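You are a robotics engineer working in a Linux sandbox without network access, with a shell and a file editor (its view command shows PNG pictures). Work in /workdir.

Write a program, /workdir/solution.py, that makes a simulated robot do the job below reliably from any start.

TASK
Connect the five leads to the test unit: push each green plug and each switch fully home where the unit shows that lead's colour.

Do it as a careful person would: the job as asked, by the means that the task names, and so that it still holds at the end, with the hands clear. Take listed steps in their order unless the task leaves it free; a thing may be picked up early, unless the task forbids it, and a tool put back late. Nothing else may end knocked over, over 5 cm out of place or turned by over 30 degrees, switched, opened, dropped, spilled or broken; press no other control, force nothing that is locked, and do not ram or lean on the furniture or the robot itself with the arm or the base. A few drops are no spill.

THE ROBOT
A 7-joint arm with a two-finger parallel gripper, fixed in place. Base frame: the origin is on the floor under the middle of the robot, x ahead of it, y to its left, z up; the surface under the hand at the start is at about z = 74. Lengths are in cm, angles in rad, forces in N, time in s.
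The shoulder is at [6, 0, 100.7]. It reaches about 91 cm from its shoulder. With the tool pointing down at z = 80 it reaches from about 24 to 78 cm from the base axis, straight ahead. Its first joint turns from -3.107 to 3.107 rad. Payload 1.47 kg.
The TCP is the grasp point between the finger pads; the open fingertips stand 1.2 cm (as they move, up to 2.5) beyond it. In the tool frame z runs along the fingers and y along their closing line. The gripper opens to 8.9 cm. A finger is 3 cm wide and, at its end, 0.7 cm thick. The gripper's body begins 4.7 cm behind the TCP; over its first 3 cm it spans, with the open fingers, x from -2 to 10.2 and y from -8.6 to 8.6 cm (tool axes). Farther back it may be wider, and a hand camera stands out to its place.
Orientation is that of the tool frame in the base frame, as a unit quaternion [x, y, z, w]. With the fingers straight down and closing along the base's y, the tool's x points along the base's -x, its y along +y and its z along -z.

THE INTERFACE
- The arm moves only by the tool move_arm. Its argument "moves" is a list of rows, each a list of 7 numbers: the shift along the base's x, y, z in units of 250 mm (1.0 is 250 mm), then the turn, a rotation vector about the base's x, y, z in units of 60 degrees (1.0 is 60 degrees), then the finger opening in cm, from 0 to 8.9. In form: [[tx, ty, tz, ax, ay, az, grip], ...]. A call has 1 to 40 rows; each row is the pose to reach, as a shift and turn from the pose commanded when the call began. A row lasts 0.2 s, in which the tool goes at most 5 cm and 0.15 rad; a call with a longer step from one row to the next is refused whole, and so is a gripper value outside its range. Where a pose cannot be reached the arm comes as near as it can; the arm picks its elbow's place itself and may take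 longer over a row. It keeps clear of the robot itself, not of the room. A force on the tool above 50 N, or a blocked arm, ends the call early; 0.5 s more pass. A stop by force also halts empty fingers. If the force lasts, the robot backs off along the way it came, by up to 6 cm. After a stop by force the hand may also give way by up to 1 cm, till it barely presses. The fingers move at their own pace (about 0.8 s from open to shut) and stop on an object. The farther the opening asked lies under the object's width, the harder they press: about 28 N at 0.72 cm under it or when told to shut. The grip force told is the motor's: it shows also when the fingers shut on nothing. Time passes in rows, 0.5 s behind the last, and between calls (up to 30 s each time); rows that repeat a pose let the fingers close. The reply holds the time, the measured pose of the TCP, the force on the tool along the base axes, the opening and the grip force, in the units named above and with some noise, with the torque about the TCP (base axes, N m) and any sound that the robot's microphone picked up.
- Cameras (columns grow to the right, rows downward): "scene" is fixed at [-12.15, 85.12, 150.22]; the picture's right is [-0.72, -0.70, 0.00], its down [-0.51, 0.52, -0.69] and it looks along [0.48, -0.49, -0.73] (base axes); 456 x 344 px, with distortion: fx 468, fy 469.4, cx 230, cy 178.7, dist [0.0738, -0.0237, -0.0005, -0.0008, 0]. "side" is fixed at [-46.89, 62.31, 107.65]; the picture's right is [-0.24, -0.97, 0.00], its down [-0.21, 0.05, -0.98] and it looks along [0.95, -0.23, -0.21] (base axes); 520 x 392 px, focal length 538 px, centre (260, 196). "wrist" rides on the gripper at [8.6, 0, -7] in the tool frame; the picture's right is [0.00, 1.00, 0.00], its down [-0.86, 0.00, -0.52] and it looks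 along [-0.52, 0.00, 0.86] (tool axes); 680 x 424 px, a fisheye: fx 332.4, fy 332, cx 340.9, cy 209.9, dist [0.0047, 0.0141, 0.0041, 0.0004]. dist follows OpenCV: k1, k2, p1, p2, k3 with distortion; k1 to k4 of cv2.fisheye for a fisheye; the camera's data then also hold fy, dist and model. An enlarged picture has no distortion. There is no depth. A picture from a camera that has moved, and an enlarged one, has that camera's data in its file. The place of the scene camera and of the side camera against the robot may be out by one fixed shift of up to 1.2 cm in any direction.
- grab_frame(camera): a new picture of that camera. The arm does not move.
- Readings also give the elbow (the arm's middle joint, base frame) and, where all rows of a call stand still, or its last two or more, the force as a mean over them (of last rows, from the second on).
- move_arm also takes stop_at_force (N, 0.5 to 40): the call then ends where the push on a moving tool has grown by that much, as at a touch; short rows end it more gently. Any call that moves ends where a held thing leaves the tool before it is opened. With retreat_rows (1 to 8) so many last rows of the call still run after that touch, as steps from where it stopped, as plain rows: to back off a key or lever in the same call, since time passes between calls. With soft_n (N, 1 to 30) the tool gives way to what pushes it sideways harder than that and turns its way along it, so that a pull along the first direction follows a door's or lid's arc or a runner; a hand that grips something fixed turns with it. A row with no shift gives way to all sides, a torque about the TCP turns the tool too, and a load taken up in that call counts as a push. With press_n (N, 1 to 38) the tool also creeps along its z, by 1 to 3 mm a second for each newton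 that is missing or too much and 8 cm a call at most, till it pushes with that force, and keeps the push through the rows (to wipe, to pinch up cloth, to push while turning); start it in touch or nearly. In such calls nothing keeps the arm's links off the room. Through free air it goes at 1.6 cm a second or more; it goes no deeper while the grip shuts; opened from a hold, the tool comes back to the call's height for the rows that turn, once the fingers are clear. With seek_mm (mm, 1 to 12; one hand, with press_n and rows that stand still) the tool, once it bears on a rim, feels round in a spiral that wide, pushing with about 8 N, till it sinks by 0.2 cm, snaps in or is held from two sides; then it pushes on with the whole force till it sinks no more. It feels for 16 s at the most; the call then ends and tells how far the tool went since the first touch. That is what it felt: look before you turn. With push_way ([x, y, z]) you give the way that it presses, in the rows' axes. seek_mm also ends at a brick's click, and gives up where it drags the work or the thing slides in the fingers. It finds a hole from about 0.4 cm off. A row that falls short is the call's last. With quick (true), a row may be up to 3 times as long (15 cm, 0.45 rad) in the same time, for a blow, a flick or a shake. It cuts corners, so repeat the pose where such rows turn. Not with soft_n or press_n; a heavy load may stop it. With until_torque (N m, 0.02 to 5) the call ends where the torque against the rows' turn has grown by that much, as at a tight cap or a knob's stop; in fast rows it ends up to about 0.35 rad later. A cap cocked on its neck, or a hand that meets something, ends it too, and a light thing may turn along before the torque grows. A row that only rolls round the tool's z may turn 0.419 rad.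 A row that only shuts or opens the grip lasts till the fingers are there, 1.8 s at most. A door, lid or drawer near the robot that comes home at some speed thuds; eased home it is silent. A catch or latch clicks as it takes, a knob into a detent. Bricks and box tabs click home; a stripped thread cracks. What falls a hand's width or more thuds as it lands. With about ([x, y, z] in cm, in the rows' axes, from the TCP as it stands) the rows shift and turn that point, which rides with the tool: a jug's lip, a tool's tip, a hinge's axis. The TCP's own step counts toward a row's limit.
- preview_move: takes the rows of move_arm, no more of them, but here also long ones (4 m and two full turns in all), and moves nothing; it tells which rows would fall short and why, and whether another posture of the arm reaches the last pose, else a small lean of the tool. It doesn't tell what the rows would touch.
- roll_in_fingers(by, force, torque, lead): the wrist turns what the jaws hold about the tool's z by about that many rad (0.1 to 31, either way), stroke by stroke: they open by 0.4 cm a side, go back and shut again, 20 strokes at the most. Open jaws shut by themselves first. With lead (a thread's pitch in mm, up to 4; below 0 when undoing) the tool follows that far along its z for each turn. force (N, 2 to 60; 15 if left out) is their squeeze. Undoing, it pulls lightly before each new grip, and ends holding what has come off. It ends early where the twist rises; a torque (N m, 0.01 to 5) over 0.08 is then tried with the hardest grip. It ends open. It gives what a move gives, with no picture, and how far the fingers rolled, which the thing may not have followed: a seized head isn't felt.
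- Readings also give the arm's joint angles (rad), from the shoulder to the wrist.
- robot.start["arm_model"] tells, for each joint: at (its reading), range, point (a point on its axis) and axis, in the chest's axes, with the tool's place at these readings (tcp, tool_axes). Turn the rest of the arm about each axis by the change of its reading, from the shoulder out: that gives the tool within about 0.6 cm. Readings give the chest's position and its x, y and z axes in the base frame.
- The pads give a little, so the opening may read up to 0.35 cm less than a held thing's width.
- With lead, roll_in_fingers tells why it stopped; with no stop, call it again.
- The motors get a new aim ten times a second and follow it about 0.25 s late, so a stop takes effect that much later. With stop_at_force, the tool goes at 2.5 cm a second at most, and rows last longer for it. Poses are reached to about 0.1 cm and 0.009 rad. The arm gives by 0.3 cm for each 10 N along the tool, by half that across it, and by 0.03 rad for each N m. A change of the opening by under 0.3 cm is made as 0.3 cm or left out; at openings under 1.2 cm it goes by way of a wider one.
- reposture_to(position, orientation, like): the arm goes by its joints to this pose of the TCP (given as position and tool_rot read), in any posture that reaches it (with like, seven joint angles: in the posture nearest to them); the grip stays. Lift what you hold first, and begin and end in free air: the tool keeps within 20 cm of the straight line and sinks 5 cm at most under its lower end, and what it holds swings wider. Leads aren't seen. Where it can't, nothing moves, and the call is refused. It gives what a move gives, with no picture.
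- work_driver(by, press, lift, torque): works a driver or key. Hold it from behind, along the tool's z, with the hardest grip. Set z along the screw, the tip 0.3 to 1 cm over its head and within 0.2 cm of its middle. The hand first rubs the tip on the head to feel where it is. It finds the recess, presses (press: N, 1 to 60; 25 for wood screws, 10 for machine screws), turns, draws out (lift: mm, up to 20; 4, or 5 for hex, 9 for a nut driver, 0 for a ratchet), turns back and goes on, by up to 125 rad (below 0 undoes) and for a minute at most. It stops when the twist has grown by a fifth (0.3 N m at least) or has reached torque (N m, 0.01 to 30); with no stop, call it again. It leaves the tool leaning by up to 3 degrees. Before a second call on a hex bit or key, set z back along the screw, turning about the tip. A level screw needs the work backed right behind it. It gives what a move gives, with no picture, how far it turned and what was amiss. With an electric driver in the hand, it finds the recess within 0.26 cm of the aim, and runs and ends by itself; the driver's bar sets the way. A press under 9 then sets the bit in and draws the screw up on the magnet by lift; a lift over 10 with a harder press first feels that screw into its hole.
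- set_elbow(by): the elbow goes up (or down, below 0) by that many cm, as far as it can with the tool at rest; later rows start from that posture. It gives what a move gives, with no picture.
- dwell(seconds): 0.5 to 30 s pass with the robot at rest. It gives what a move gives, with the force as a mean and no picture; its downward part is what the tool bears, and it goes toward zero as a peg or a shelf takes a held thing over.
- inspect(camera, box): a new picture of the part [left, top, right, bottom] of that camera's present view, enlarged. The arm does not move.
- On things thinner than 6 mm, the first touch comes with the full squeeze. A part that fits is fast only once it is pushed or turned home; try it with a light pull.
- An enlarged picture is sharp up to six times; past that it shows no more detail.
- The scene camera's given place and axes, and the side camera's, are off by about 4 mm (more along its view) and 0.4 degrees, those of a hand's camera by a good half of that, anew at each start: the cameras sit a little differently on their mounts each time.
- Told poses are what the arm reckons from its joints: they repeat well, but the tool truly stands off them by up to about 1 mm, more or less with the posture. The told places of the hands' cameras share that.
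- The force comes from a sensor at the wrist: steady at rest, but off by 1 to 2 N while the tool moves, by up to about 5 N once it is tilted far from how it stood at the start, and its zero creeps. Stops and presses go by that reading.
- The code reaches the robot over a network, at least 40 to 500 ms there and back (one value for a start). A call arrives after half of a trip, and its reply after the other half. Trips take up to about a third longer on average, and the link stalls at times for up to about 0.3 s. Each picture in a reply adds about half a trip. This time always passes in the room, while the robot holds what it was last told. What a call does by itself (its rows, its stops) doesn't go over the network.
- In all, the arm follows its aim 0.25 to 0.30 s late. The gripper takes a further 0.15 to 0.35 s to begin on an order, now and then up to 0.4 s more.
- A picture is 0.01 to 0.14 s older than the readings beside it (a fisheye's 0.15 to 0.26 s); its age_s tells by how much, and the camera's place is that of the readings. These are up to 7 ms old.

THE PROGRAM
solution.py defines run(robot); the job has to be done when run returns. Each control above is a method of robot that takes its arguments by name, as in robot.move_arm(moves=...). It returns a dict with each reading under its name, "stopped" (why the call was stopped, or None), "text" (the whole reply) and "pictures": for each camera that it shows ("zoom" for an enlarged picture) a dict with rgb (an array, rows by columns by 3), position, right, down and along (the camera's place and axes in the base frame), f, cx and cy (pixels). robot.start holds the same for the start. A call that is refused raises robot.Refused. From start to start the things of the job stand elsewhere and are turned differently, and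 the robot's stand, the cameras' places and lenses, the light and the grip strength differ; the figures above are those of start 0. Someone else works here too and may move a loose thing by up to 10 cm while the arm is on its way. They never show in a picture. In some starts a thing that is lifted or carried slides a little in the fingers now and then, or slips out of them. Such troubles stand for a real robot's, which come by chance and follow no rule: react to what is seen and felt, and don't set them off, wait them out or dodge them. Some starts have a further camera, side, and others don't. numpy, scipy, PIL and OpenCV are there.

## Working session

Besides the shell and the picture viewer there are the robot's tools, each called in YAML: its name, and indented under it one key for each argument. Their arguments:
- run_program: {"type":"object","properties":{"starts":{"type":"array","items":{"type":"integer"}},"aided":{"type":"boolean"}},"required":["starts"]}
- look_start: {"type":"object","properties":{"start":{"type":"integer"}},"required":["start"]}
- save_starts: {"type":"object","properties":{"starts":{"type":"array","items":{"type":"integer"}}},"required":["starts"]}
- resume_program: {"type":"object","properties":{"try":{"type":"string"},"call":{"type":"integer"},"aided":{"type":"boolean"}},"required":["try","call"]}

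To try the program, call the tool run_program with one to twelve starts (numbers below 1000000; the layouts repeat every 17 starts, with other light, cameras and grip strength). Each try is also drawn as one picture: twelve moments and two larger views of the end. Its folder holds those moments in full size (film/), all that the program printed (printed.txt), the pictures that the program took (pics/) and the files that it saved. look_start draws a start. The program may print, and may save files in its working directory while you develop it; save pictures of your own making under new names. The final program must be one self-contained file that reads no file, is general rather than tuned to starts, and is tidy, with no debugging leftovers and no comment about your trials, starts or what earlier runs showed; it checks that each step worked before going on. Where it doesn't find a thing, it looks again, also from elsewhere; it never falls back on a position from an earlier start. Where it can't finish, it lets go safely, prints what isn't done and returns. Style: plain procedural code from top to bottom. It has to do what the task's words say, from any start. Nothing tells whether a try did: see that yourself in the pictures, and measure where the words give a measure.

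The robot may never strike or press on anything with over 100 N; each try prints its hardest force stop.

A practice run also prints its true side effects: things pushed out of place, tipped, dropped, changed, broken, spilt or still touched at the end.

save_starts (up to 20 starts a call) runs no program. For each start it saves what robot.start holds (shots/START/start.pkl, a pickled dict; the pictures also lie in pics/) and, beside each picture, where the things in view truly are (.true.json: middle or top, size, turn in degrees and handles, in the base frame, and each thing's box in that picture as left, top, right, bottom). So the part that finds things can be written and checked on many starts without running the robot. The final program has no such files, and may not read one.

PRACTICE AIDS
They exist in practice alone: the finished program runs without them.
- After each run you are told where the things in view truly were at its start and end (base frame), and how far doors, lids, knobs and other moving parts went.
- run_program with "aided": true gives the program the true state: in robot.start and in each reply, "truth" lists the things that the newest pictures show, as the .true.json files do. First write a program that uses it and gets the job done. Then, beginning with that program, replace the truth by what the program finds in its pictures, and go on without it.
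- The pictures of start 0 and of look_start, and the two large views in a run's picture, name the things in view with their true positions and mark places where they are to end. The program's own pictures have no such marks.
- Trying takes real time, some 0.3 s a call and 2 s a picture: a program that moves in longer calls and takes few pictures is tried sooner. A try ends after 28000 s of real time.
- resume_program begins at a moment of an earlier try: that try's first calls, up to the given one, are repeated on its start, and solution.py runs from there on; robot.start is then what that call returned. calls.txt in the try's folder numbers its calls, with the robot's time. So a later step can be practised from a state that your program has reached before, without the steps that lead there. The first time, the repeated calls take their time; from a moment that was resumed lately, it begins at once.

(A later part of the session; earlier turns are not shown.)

View /workdir/tmp/a.png

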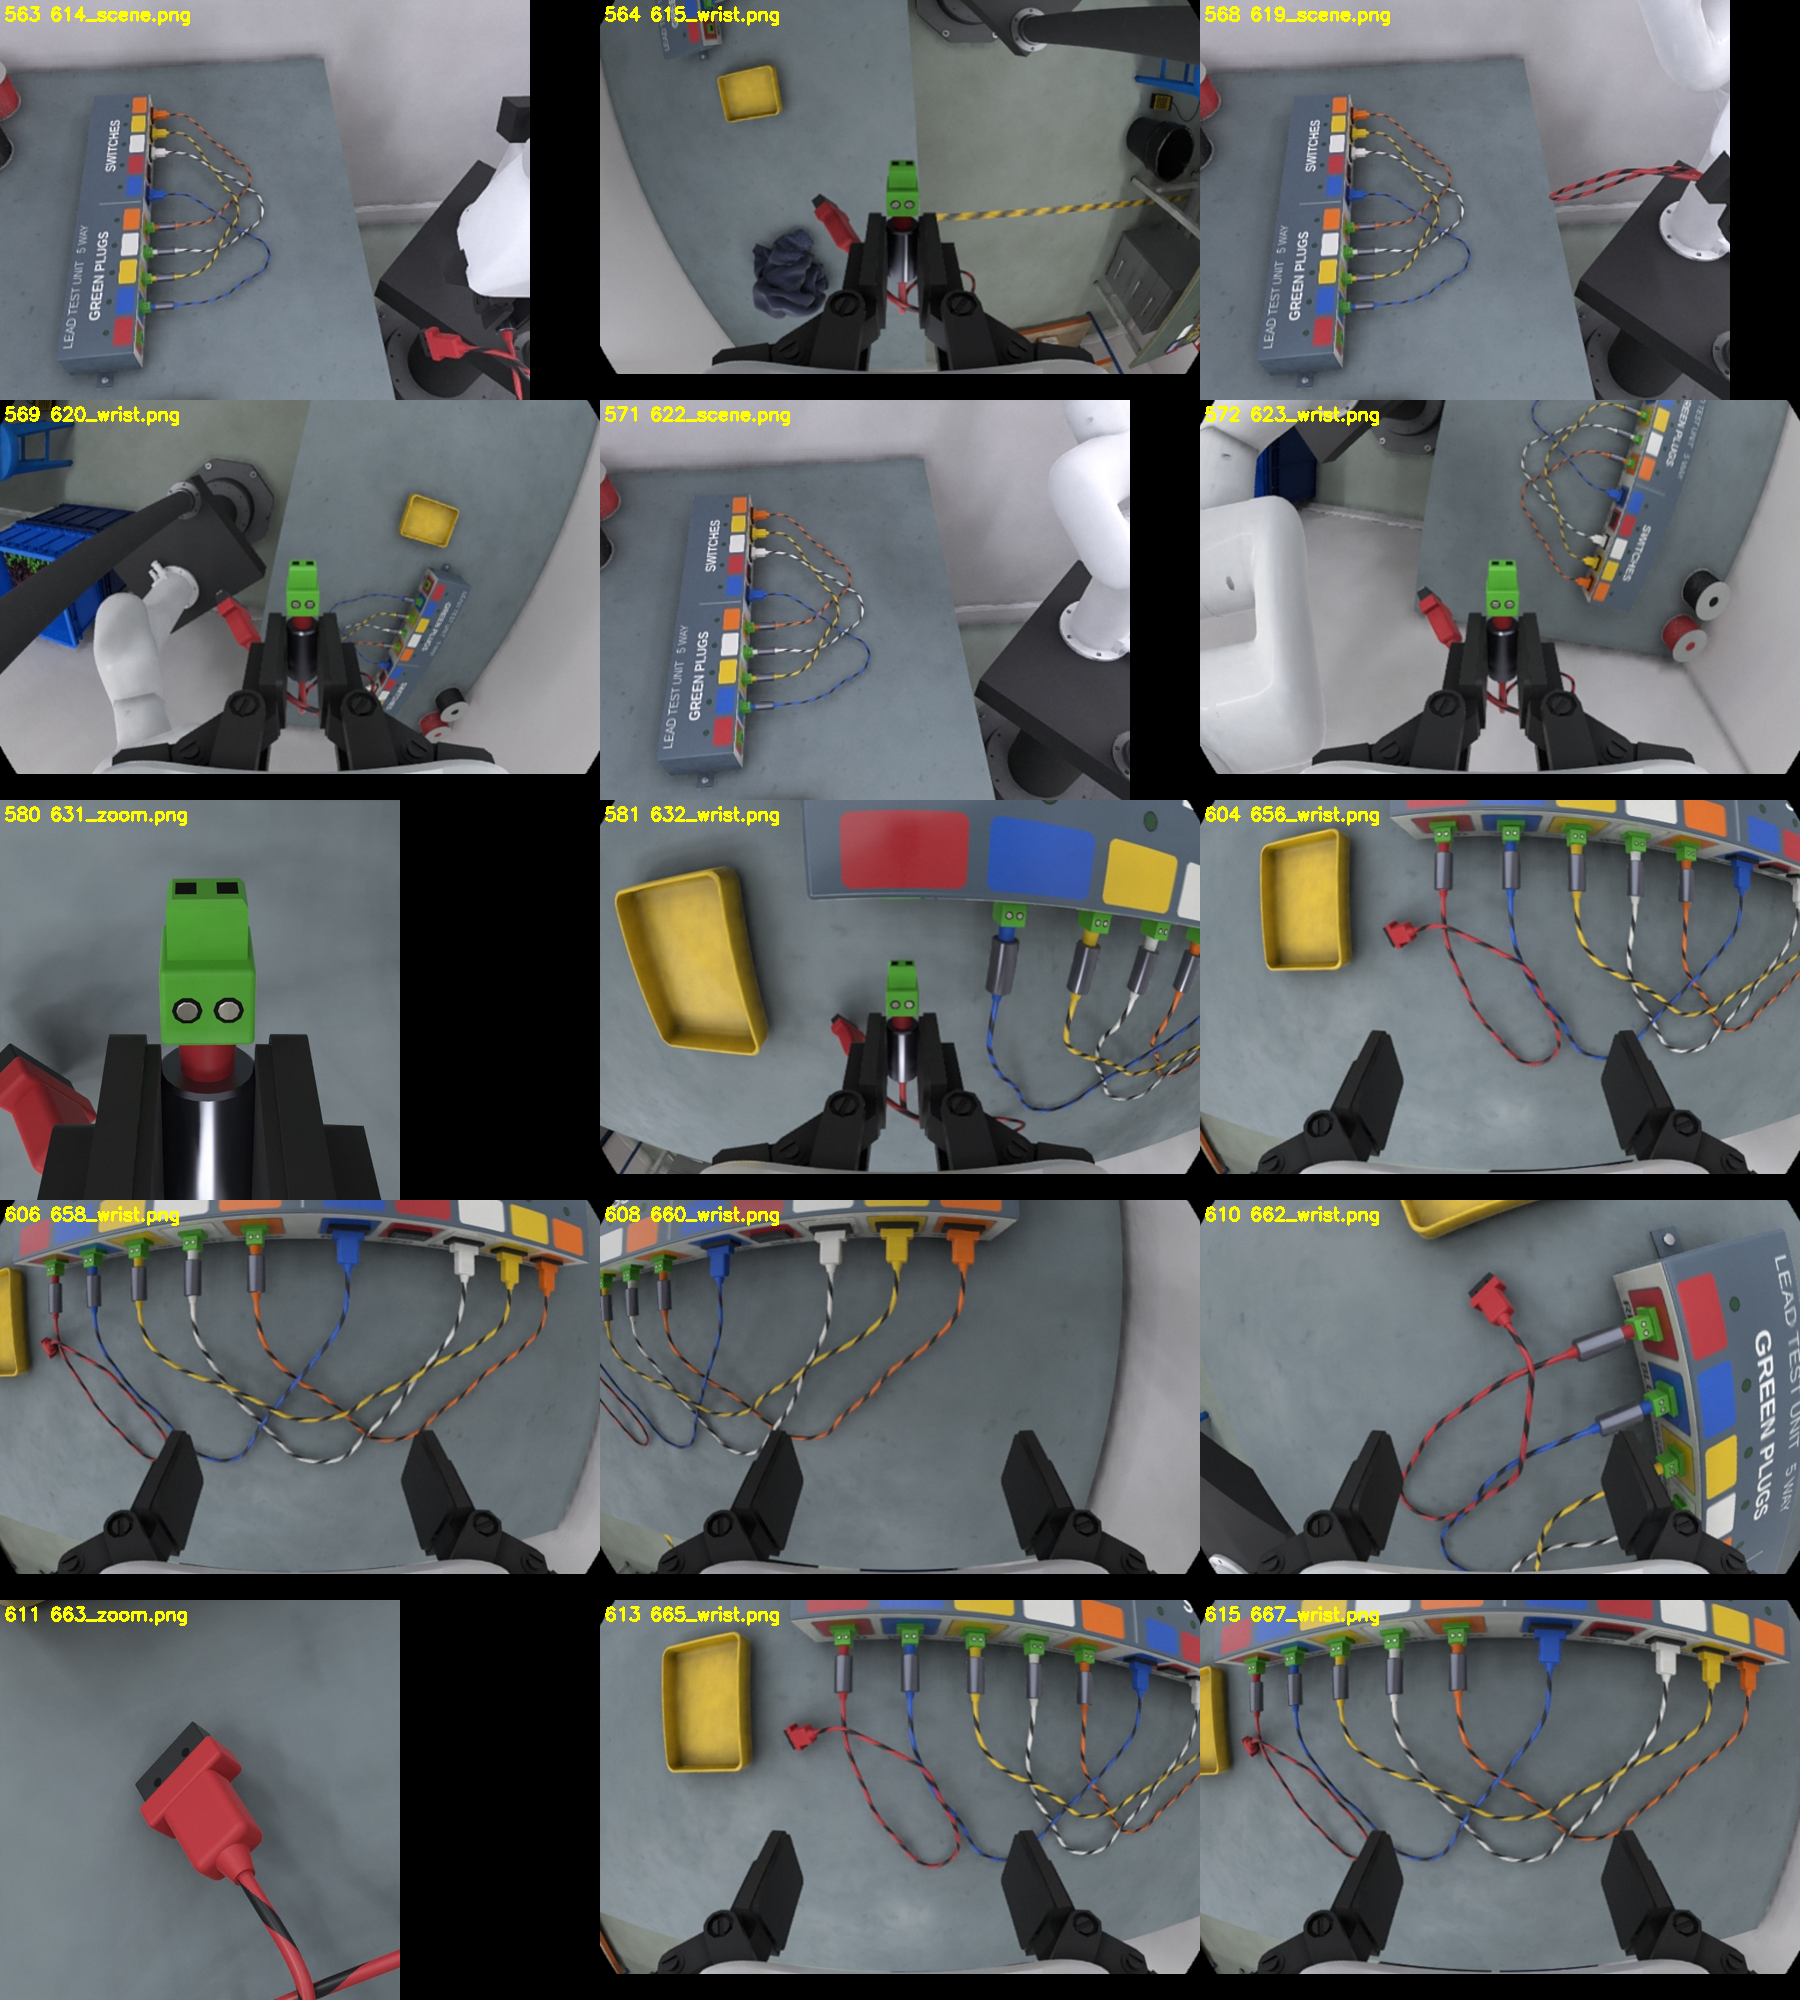

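```bash
cd /workdir && cat runs/016_start42/log.txt | grep -v 'seat\|push\|down\|grip\|held' | cut -c1-200 | tail -70; python3 t_r.py runs/016_start42
```

```text
    order byow 2.16 hooked ro bo by br ry
   Bp score 0.99 share 1.0 [-18.76  -6.26  -3.32] [5.09 0.02 0.11]
    CONNECT Bp call 293 behind 3.6 clutter 0.0
    LIFT (-26 -17 103°) (-27 -6 86°) (-24 5 69°) (-21 10 60°) (-18 14 52°)
#13 call 346 t 643 in: Rp 0.79 Bp 0.78 Rs 0.82 | lost: []
    loose Os(-19 0 15° 0.71) Wp(-18 24 -15° 0.58) Ws(-23 19 -30° 0.55) Yp(-9 -16 -22° 0.75) Op(-24 3 -38° 0.59) Ys(-10 -21 -30° 0.74) Bs(-24 -14 -90° 0.53)
   Bs score 1.0 share 0.99 [-24.34 -14.35  -3.47] [-98.42  -0.87   0.28]
    CONNECT Bs call 349 behind 3.25 clutter 0.0
#14 call 384 t 705 in: Rp 0.79 Bp 0.78 Bs 0.86 Rs 0.82 | lost: []
    loose Os(-18 -0 15° 0.68) Yp(-9 -16 -22° 0.75) Ys(-10 -21 -30° 0.74) Wp(-18 24 -15° 0.62) Op(-24 3 -38° 0.60) Ws(-23 19 -30° 0.58)
    order yow 2.25 hooked ro bo by ry
   Yp score 1.0 share 1.0 [ -8.62 -16.17  -3.32] [-22.64   0.2   -0.11]
    CONNECT Yp call 387 behind 3.6 clutter 0.0
    LIFT (-13 -20 92°) (-13 -9 90°) (-13 2 88°) (-12 8 87°) (-12 14 86°)
#15 call 442 t 824 in: Rp 0.80 Bp 0.79 Yp 0.78 Bs 0.84 Rs 0.82 | lost: []
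    loose Os(-18 0 15° 0.65) Wp(-18 24 -15° 0.61) Ws(-23 19 -30° 0.64) Op(-23 4 -30° 0.38) Ys(-13 -17 -68° 0.73)
   Ys score 1.0 share 1.0 [-12.58 -17.13  -3.49] [-72.23   0.18   0.15]
    CONNECT Ys call 445 behind 3.25 clutter 0.0
#16 call 478 t 875 in: Rp 0.81 Bp 0.79 Yp 0.77 Bs 0.88 Rs 0.84 Ys 0.83 | lost: []
    loose Os(-18 -0 15° 0.60) Op(-21 3 -30° 0.61) Ws(-23 19 -22° 0.60) Wp(-18 24 -15° 0.62)
    order ow 0.0 hooked ro bo oy
   Op score 1.0 share 0.99 [-21.06   2.28  -3.35] [-23.53   0.49  -0.24]
    CONNECT Op call 481 behind 3.6 clutter 0.0
    LIFT (-22 -26 115°) (-24 -15 88°) (-20 -4 61°) (-16 0 48°) (-12 4 34°)
#17 call 534 t 991 in: Rp 0.81 Bp 0.80 Yp 0.77 Op 0.82 Bs 0.87 Rs 0.81 Ys 0.82 | lost: []
    loose Ws(-23 19 -22° 0.56) Wp(-18 24 -15° 0.66) Os(-18 -26 -75° 0.70)
   Os score 1.0 share 1.0 [-18.23 -25.82  -3.45] [-73.25  -0.02  -0.35]
    CONNECT Os call 537 behind 3.25 clutter 0.0
    !! stopped 1018.8 [-12.84 -23.51   5.  ] F [0.1, 0.1, -0.2] w 1.59 12: the arm was blocked (forearm on some
#18 call 557 t 1037 in: Rp 0.80 Bp 0.79 Yp 0.77 Op 0.82 Bs 0.87 Rs 0.84 Ys 0.84 | lost: []
    loose Ws(-23 19 -22° 0.64) Os(-18 -26 -75° 0.67) Wp(-18 24 -15° 0.65)
   Os score 1.0 share 1.0 [-18.19 -25.77  -3.47] [-73.73   0.03  -0.2 ]
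    CONNECT Os call 560 behind 3.25 clutter 0.0
    !! stopped 1063.2 [-12.86 -24.58   7.98] F [0.2, -0.2, -0.2] w 1.59 11: the arm was blocked; the commanded p
#19 call 579 t 1081 in: Rp 0.79 Bp 0.78 Yp 0.76 Op 0.82 Bs 0.87 Rs 0.82 Ys 0.83 | lost: []
    loose Os(-18 -26 -75° 0.70) Ws(-23 19 -30° 0.58) Wp(-18 24 -15° 0.63)
   Os score 1.0 share 0.99 [-18.1  -25.88  -3.45] [-74.33   0.    -0.19]
    DRAW Os call 582 behind 20.25 clutter 0.0 to [-23.97  -5.88] -70.9
    touch 1098.4 [-22.66  -9.51  -1.48] F [-0.2, 0.6, 0.2] w 1.48 8: the force on the tool changed by as m
#20 call 601 t 1121 in: Rp 0.81 Bp 0.80 Yp 0.78 Op 0.84 Bs 0.70 Rs 0.84 Ys 0.82 | lost: []
    loose Os(-18 -21 -75° 0.72) Ws(-23 19 -22° 0.59) Wp(-18 24 -15° 0.61)
   Os score 1.0 share 0.99 [-18.21 -21.65  -3.46] [-72.93   0.02  -0.35]
    CONNECT Os call 604 behind 3.25 clutter 0.0
    !! stopped 1146.5 [-12.57 -23.49   4.97] F [0.4, 0.1, -0.6] w 1.59 12: the arm was blocked; the commanded p
#21 call 622 t 1165 in: Rp 0.84 Bp 0.82 Yp 0.80 Op 0.81 Bs 0.87 Rs 0.82 Ys 0.81 | lost: []
    loose Os(-18 -21 -75° 0.72) Ws(-23 19 -30° 0.59) Wp(-18 24 -15° 0.59)
   Os score 1.0 share 1.0 [-18.13 -21.68  -3.44] [-72.77   0.05  -0.27]
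    CONNECT Os call 625 behind 3.25 clutter 0.0
    !! stopped 1193.2 [ -7.51 -23.28   7.95] F [-0.1, 0.2, 0.0] w 1.59 21: the arm was blocked; the commanded p
#22 call 644 t 1211 in: Rp 0.81 Bp 0.80 Yp 0.79 Op 0.82 Bs 0.85 Rs 0.83 Ys 0.83 | lost: []
    loose Os(-18 -21 -75° 0.71) Ws(-23 19 -30° 0.61) Wp(-18 24 -15° 0.59)
   Os score 1.0 share 1.0 [-18.05 -21.7   -3.45] [-72.45   0.07  -0.2 ]
    DRAW Os call 647 behind 20.25 clutter 0.0 to [-25.08  -2.14] -73.11
    touch 1228.0 [-24.    -5.81  -1.49] F [0.2, 0.3, 0.1] w 1.52 8: the force on the tool changed by as m
#23 call 665 t 1251 in: Rp 0.83 Bp 0.81 Yp 0.79 Op 0.83 Bs 0.89 Rs 0.83 Ys 0.82 | lost: []
    loose Os(-19 -18 -68° 0.71) Ws(-23 19 -30° 0.59) Wp(-18 24 -15° 0.62)
   Os score 1.0 share 1.0 [-18.59 -17.65  -3.45] [-66.62   0.12  -0.01]
    CONNECT Os call 668 behind 3.25 clutter 0.0
    !! stopped 1279.4 [-11.7  -23.5    5.17] F [0.0, 0.2, -0.2] w 1.59 14: the arm was blocked (forearm on some
#24 call 688 t 1298 in: Rp 0.82 Bp 0.79 Yp 0.78 Op 0.82 Bs 0.87 Rs 0.84 Ys 0.84 | lost: []
    loose Os(-19 -18 -68° 0.70) Ws(-23 19 -22° 0.61) Wp(-18 24 -15° 0.62)
    order w 0.0 hooked
   Ws score 0.99 share 0.98 [-22.89  18.95  -3.52] [-26.46   0.79  -0.25]
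    CONNECT Ws call 691 behind 3.25 clutter 0.0
#25 call 726 t 1364 in: Rp 0.82 Bp 0.81 Yp 0.79 Op 0.83 Bs 0.87 Rs 0.83 Ws 0.83 Ys 0.80 | lost: []
    loose Os(-17 -20 -68° 0.72) Wp(-20 15 75° 0.66)
   Wp score 0.91 share 1.0 [-19.71  15.28  -3.3 ] [72.03 -0.02 -0.62]
    CONNECT Wp call 729 behind 3.6 clutter 0.0
#26 call 764 t 1421 in: Rp 0.82 Bp 0.80 Yp 0.78 Wp 0.85 Op 0.83 Bs 0.88 Rs 0.83 Ws 0.88 Ys 0.85 | lost: []
    loose Os(-17 -20 -60° 0.73)
```

View /workdir/tmp/a.png

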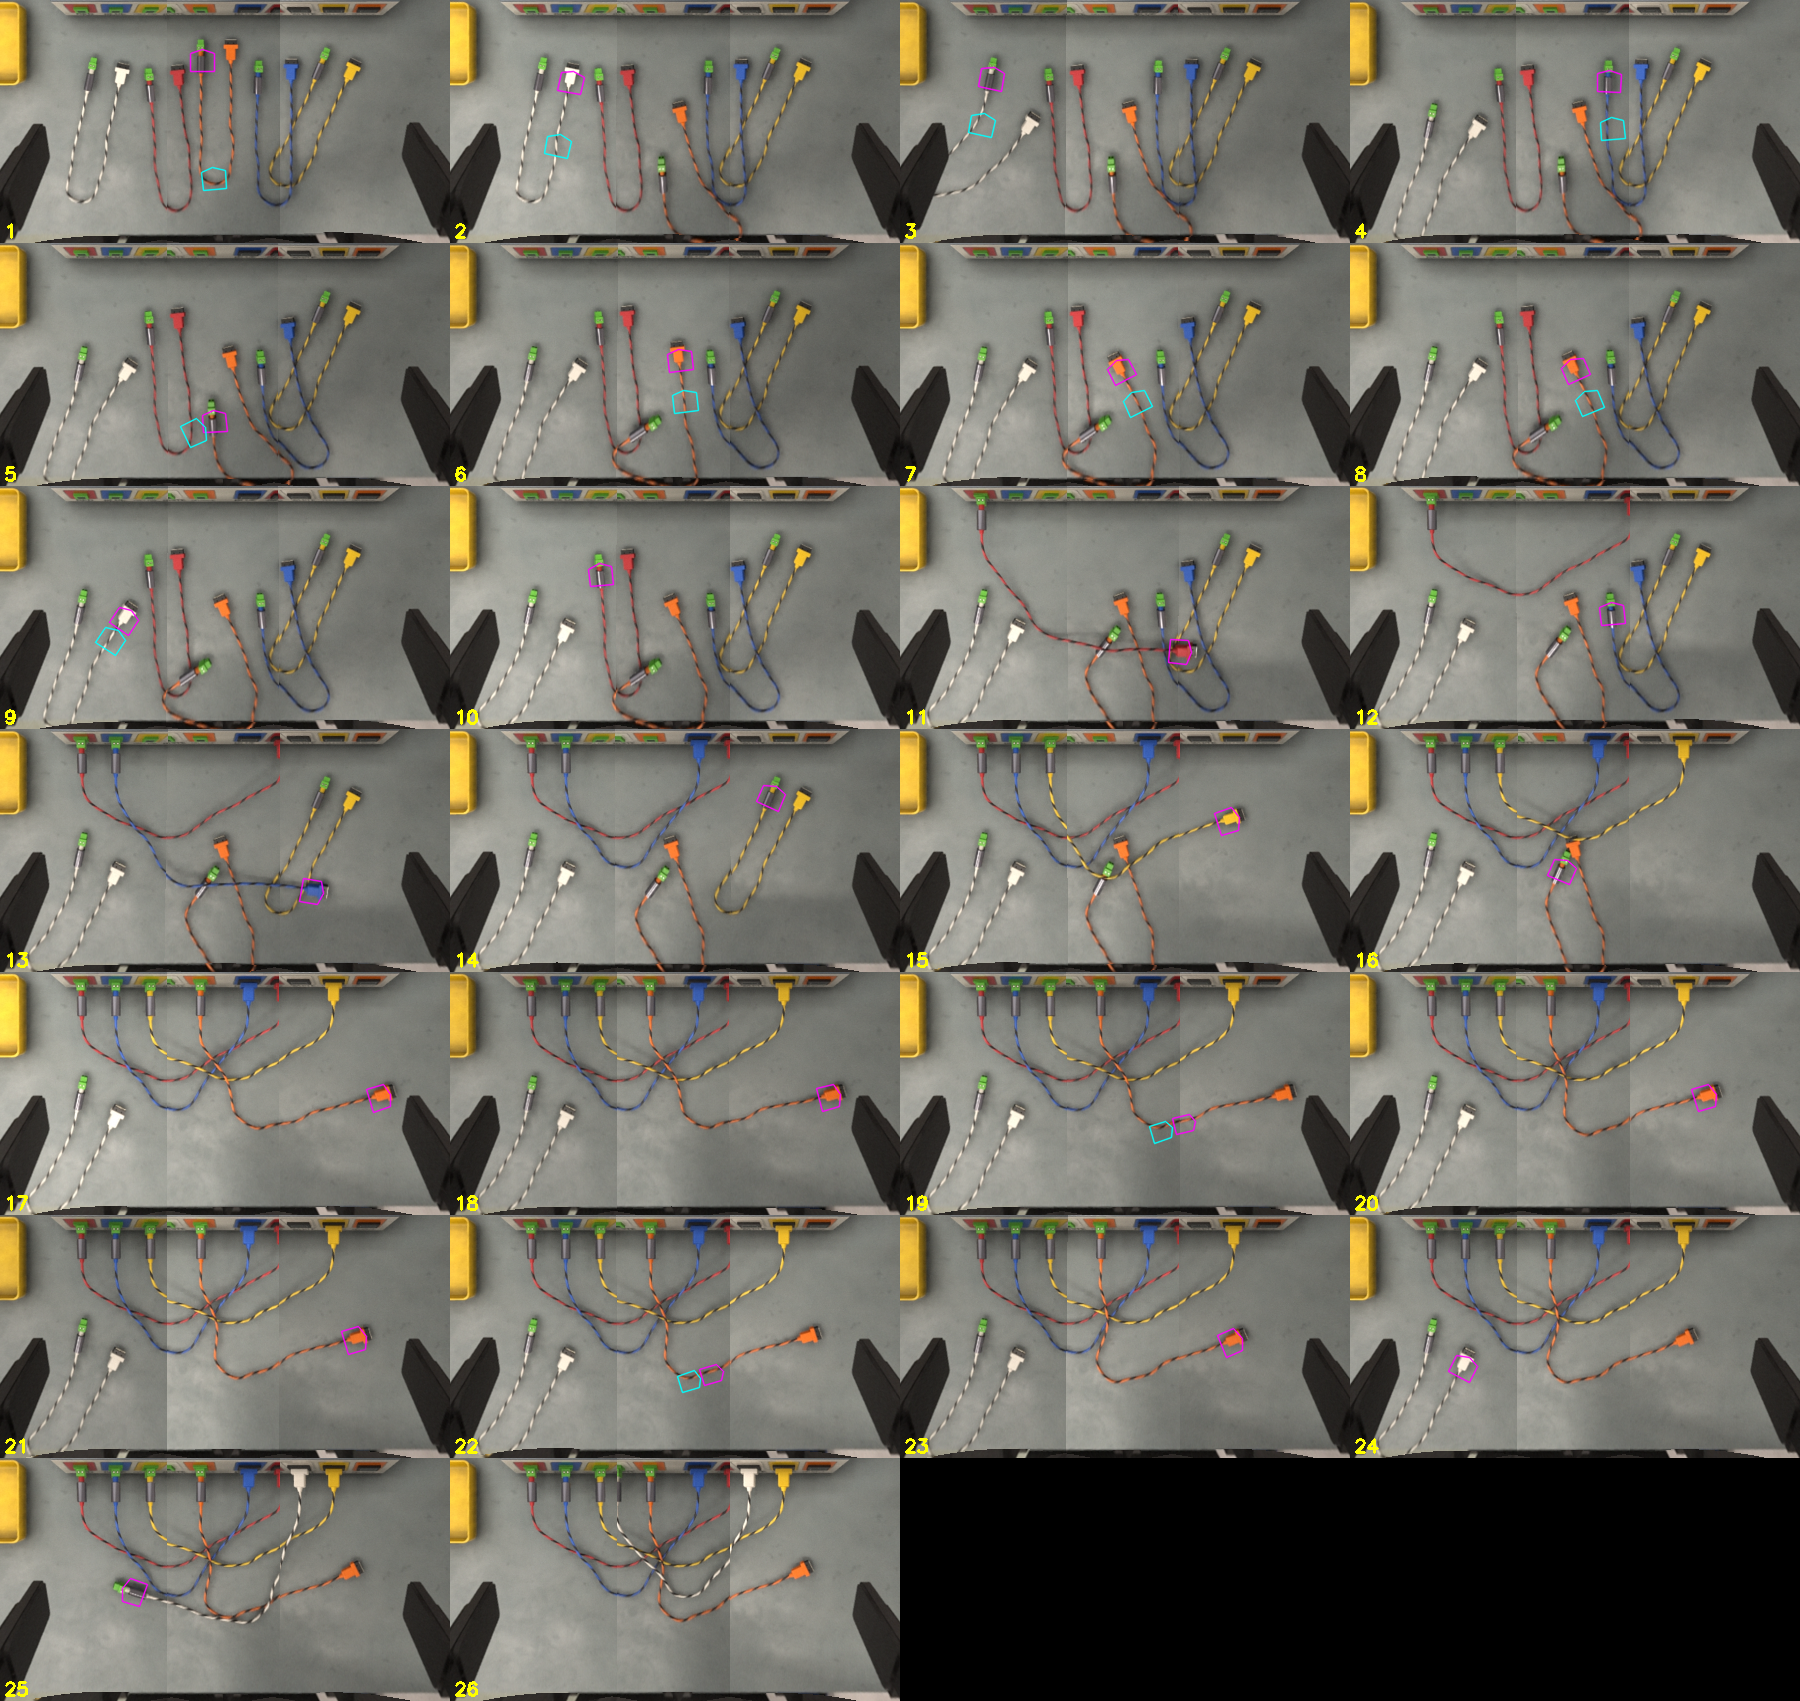

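```bash
cd /workdir && grep -h 'blocked' runs/016_*/log.txt runs/015_*/log.txt runs/01[0-4]*/printed.txt | cut -c1-200 | head -20; grep -l blocked runs/*/log.txt runs/*/printed.txt; head -3 runs/016_start42/log.txt; cat runs/016_start42/printed.txt | tail -5; sed -n 536,556p runs/016_start42/calls.txt; ls runs/016_start42/film; grep -c reposture runs/016*/log.txt
```

```text
    !! stopped 1018.8 [-12.84 -23.51   5.  ] F [0.1, 0.1, -0.2] w 1.59 12: the arm was blocked (forearm on some
    !! stopped 1063.2 [-12.86 -24.58   7.98] F [0.2, -0.2, -0.2] w 1.59 11: the arm was blocked; the commanded p
    !! stopped 1146.5 [-12.57 -23.49   4.97] F [0.4, 0.1, -0.6] w 1.59 12: the arm was blocked; the commanded p
    !! stopped 1193.2 [ -7.51 -23.28   7.95] F [-0.1, 0.2, 0.0] w 1.59 21: the arm was blocked; the commanded p
    !! stopped 1279.4 [-11.7  -23.5    5.17] F [0.0, 0.2, -0.2] w 1.59 14: the arm was blocked (forearm on some
runs/016_start42/log.txt
unit [56.31  4.07 78.1 ] -0.01 1.0 ['red', 'blue', 'yellow', 'white', 'orange', 'blue', 'red', 'white', 'yellow', 'orange'] 1.0 [-0.16 -0.29 -0.03]
#1 call 12 t 18 in:  | lost: []
    seat rp 0.01 0 | bp 0.06 0 | yp 0.03 0 | wp 0.02 0 | op 0.04 0 | bs 0.04 0 | rs 0.16 0 | ws 0.26 0 | ys 0.20 0 | os 0.11 0
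not home: ["the orange lead's switch"]
536 996.6 s grab_frame
537 997.0 s inspect
538 999.2 s move_arm
539 1002.5 s move_arm
540 1003.5 s move_arm
541 1004.6 s move_arm
542 1005.6 s move_arm
543 1007.8 s move_arm
544 1009.8 s move_arm
545 1012.9 s move_arm
546 1015.7 s move_arm
547 1018.8 s move_arm
548 1021.9 s move_arm
549 1025.9 s move_arm
550 1028.0 s move_arm
551 1029.4 s move_arm
552 1032.6 s move_arm
553 1032.7 s grab_frame
554 1035.0 s move_arm
555 1035.1 s grab_frame
556 1037.3 s move_arm
00_0s.png
01_51s.png
02_118s.png
03_190s.png
04_306s.png
05_438s.png
06_586s.png
07_721s.png
08_808s.png
09_924s.png
10_1157s.png
11_1421s.png
runs/016_start34/log.txt:0
runs/016_start35/log.txt:1
runs/016_start38/log.txt:1
runs/016_start41/log.txt:1
runs/016_start42/log.txt:0
runs/016_start43/log.txt:1
runs/016_start44/log.txt:1
runs/016_start45/log.txt:1
runs/016_start46/log.txt:0
runs/016_start47/log.txt:1
runs/016_start49/log.txt:0
runs/016_start50/log.txt:0grep: runs/015_*/log.txt: No such file or directory
```

View /workdir/runs/016_start42/film.png

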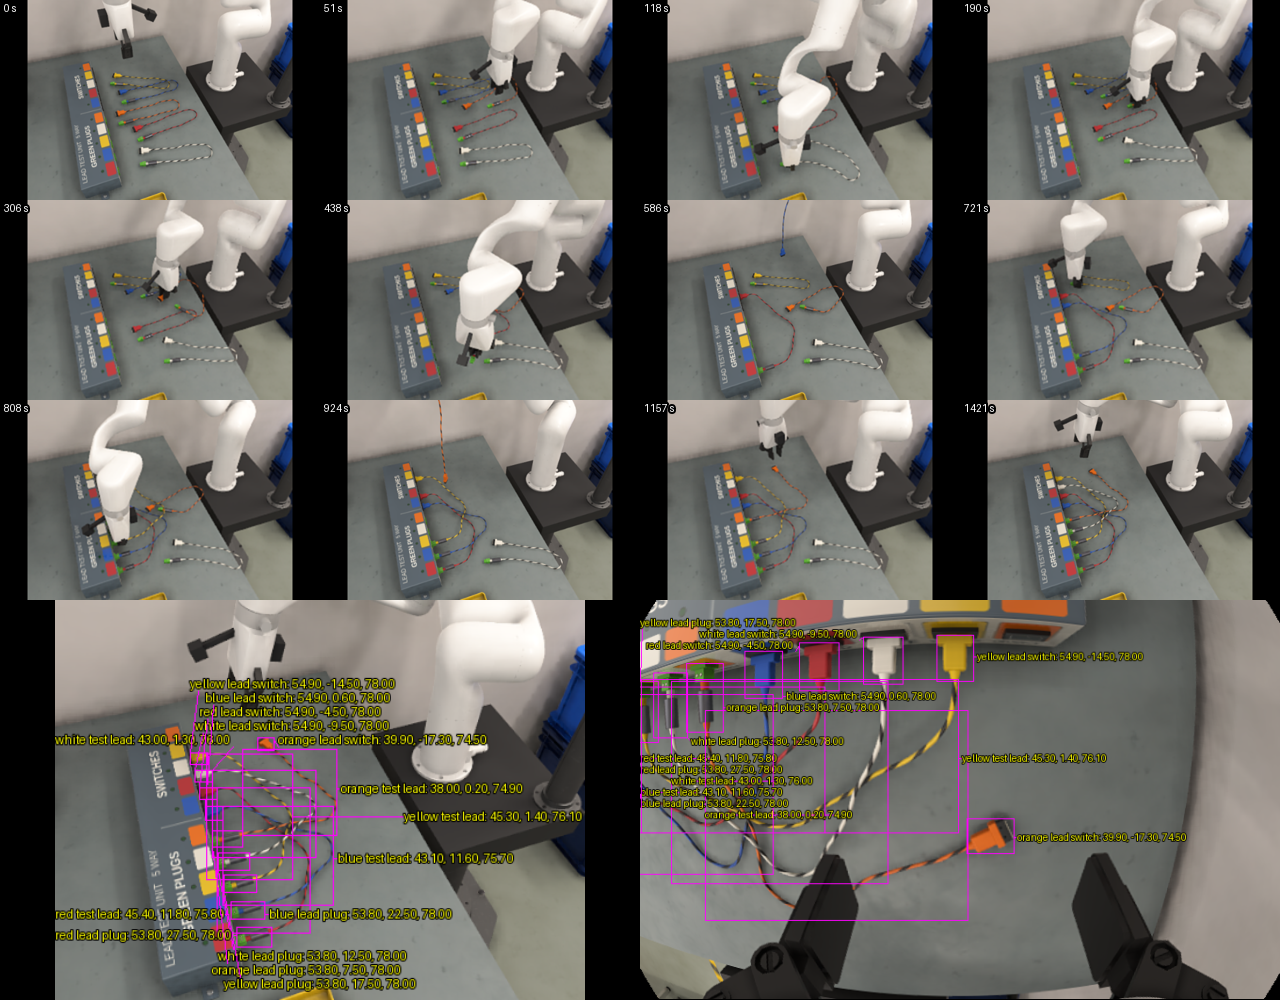

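```bash
cd /workdir && cat runs/016_start44/log.txt | grep -v 'seat\|push\|down\|grip\|held\|loose\|touch' | cut -c1-170 | tail -130; python3 t_r.py runs/016_start44
```

```text
unit [51.14 49.66 78.07] 45.02 1.0 ['red', 'blue', 'yellow', 'white', 'orange', 'blue', 'red', 'white', 'yellow', 'orange'] 1.0 [-0.06 -0.29 -0.41]
#1 call 12 t 17 in:  | lost: []
    order orbwy 16.21 Bp 12 Yp 7 Bs 15 hooked rb wr ob
   Bs score 0.92 share 0.98 [-5.75 -2.19 -3.49] [-15.23   0.83   0.16]
    DRAW Bs call 15 behind 3.25 clutter 0.0 to [-22.52   0.61] -9.5
#2 call 31 t 58 in:  | lost: []
    order orbwy 11.84 Bp 12 Yp 7 hooked ob rb wb wr
   Bp score 0.95 share 1.0 [-4.84  2.61 -3.27] [-10.76  -0.12   0.03]
    DRAW Bp call 34 behind 3.6 clutter 0.0 to [-23.76   4.28] -5.03
#3 call 50 t 100 in:  | lost: []
    order orbwy 6.42 Yp 7 hooked ob rb wb wr
   Yp score 1.0 share 1.0 [ -6.09 -23.41  -3.27] [16.09 -0.05 -0.06]
    DRAW Yp call 53 behind 3.6 clutter 0.0 to [-15.7  -26.18] 16.09
#4 call 71 t 138 in:  | lost: []
    order orbwy 5.36 hooked ob rb wb wr
   Op score 1.0 share 0.95 [-19.15   2.7   -3.27] [ 2.38 -0.19 -0.02]
    DRAW Op call 74 behind 7.6 clutter 0.0 to [-26.99   3.65] -15.95
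#5 call 93 t 176 in:  | lost: []
    order orbwy 6.36 hooked ob rb wb wr
   Op score 1.0 share 0.99 [-23.05   2.62  -3.27] [-13.69  -0.11   0.  ]
    DRAW Op call 96 behind 9.6 clutter 0.0 to [-30.87   7.3 ] -60.53
#6 call 115 t 217 in:  | lost: []
    order rbowy 5.36 Wp 4 Ws 5 hooked ob rb wb wr
   Ws score 1.0 share 0.95 [-17.41  10.36  -3.47] [-0.31  0.34  0.49]
    DRAW Ws call 118 behind 3.25 clutter 0.0 to [-28.41  10.52] -0.79
#7 call 136 t 257 in:  | lost: []
    order rbowy 4.37 Wp 4 hooked ob rb wb wr
   Wp score 0.97 share 1.0 [-17.77  15.46  -3.31] [-0.72 -0.21  0.06]
    DRAW Wp call 139 behind 3.6 clutter 0.0 to [-25.77  15.56] -0.72
#8 call 157 t 295 in:  | lost: []
    order rbowy 4.17 hooked ob rb wb wr
   Rp score 0.94 share 1.0 [-6.73 12.09 -3.29] [-3.2  -0.29  0.22]
    CONNECT Rp call 160 behind 3.6 clutter 0.0
    LIFT (-15 -9 103°) (-16 2 92°) (-15 13 80°) (-14 18 74°) (-12 24 69°)
#9 call 215 t 417 in: Rp 0.75 | lost: []
   Rs score 0.99 share 1.0 [-13.93  -7.36  -3.48] [-76.94   0.19  -0.04]
    CONNECT Rs call 218 behind 3.25 clutter 0.0
#10 call 254 t 475 in: Rp 0.80 Rs 0.83 | lost: []
    order bowy 0.0 hooked wo wb ob
   Bp score 0.95 share 0.96 [-22.85   5.27  -3.32] [-19.94  -0.01  -0.07]
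    CONNECT Bp call 257 behind 3.6 clutter 0.0
    LIFT (-23 -13 103°) (-24 -2 86°) (-21 9 69°) (-18 14 60°) (-15 18 52°)
#11 call 310 t 592 in: Rp 0.79 Bp 0.81 Rs 0.82 | lost: []
   Bs score 1.0 share 1.0 [-22.2  -14.    -3.47] [-70.97  -0.22  -0.23]
    CONNECT Bs call 313 behind 3.25 clutter 0.0
#12 call 349 t 654 in: Rp 0.80 Bp 0.79 Bs 0.84 Rs 0.79 | lost: []
    order yow 0.0 hooked wo oy ob
   Yp score 1.0 share 0.99 [-15.65 -26.32  -3.29] [15.91 -0.14  0.02]
    CONNECT Yp call 352 behind 3.6 clutter 0.0
    LIFT (-18 -19 92°) (-18 -8 84°) (-16 3 76°) (-14 8 73°) (-12 14 69°)
    !! stopped 685.6 [-22.84 -37.37  14.42] F [-1.2, 0.5, 0.3] w 1.41 16: the force on the tool changed by as 
#13 call 396 t 743 in: Rp 0.79 Bp 0.80 Yp 0.79 Bs 0.87 Rs 0.84 | lost: []
   Ys score 1.0 share 0.99 [-11.02 -16.08  -3.44] [-70.63  -0.11  -0.02]
    CONNECT Ys call 399 behind 3.25 clutter 0.0
#14 call 435 t 800 in: Rp 0.81 Bp 0.82 Yp 0.81 Bs 0.85 Rs 0.82 Ys 0.82 | lost: []
    order ow 2.0 hooked wo ob
   Op score 0.97 share 1.0 [-25.26   0.13  -3.26] [-25.44  -0.14  -0.48]
    CONNECT Op call 438 behind 3.6 clutter 0.0
    LIFT (-22 -26 115°) (-24 -15 88°) (-20 -4 61°) (-16 0 48°) (-12 4 34°)
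  reposture 5.42 [3.061, -1.002, -1.585, 1.984, -1.258, 1.23, 1.108]
#15 call 605 t 1038 in: Rp 0.81 Bp 0.82 Yp 0.80 Bs 0.69 Rs 0.83 Ys 0.83 | lost: []
    order wo 2.04 Op 2 hooked wo
   Op score 0.98 share 0.52 [-22.51   5.19  -3.28] [-9.75  0.54 -1.67]
    DRAW Op call 608 behind 3.6 clutter 0.0 to [-26.45   5.87] -9.75
#16 call 626 t 1072 in: Rp 0.81 Bp 0.81 Yp 0.79 Bs 0.87 Rs 0.83 Ys 0.82 | lost: []
    order wo 0.0 hooked wo
   Wp score 0.97 share 0.99 [-26.07  15.23  -3.26] [12.76 -0.29 -0.02]
    CONNECT Wp call 629 behind 3.6 clutter 0.0
    LIFT (-29 -17 103°) (-28 -6 74°) (-22 3 46°) (-17 7 32°) (-12 8 17°)
#17 call 685 t 1193 in: Rp 0.84 Bp 0.84 Yp 0.82 Wp 0.84 Bs 0.86 Rs 0.83 Ys 0.81 | lost: []
   Ws score 0.99 share 0.99 [-27.11 -17.06  -3.48] [-95.76   0.66  -0.47]
    CONNECT Ws call 688 behind 3.25 clutter 0.0
#18 call 722 t 1254 in: Rp 0.84 Bp 0.83 Yp 0.82 Wp 0.78 Bs 0.83 Rs 0.78 Ws 0.84 Ys 0.82 | lost: []
    order o 3.0 hooked wo
   Op score 1.0 share 0.47 [-26.25   5.75  -3.29] [8.3  0.11 3.12]
    CONNECT Op call 725 behind 3.6 clutter 0.0
    LIFT (-22 -26 115°) (-24 -15 88°) (-20 -4 61°) (-16 0 48°) (-12 4 34°)
#19 call 765 t 1369 in: Rp 0.80 Bp 0.81 Yp 0.80 Wp 0.83 Bs 0.83 Rs 0.84 Ws 0.85 Ys 0.82 | lost: []
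    order o 4.0 hooked wo
   Op score 0.98 share 0.49 [-21.89   3.51  -3.29] [ 2.41 -0.55 15.88]
    CONNECT Op call 768 behind 3.6 clutter 0.0
    LIFT (-22 -26 115°) (-24 -15 88°) (-20 -4 61°) (-16 0 48°) (-12 4 34°)
#20 call 808 t 1484 in: Rp 0.81 Bp 0.81 Yp 0.80 Wp 0.81 Bs 0.84 Rs 0.82 Ws 0.85 Ys 0.82 | lost: []
    order o 5.0 hooked wo
   Op score 1.0 share 0.5 [-21.97   3.53  -3.27] [ 0.42 -0.57 14.97]
    CONNECT Op call 811 behind 3.6 clutter 0.0
    LIFT (-22 -26 115°) (-24 -15 88°) (-20 -4 61°) (-16 0 48°) (-12 4 34°)
#21 call 849 t 1597 in: Rp 0.83 Bp 0.83 Yp 0.82 Wp 0.82 Bs 0.86 Rs 0.81 Ws 0.82 Ys 0.81 | lost: []
    order o 6.0 hooked wo
   Op score 0.98 share 0.49 [-21.92   3.5   -3.33] [ 1.01 -0.01  8.58]
    CONNECT Op call 852 behind 3.6 clutter 0.0
    LIFT (-22 -26 115°) (-24 -15 88°) (-20 -4 61°) (-16 0 48°) (-12 4 34°)
#22 call 892 t 1712 in: Rp 0.82 Bp 0.81 Yp 0.80 Wp 0.82 Bs 0.84 Rs 0.83 Ws 0.86 Ys 0.82 | lost: []
   Os score 0.99 share 1.0 [-17.79 -26.33  -3.45] [-56.44  -0.1   -0.26]
    CONNECT Os call 895 behind 3.25 clutter 0.0
#23 call 932 t 1769 in: Rp 0.82 Bp 0.81 Yp 0.79 Wp 0.81 Bs 0.86 Rs 0.81 Ws 0.84 Ys 0.81 Os 0.80 | lost: []
```

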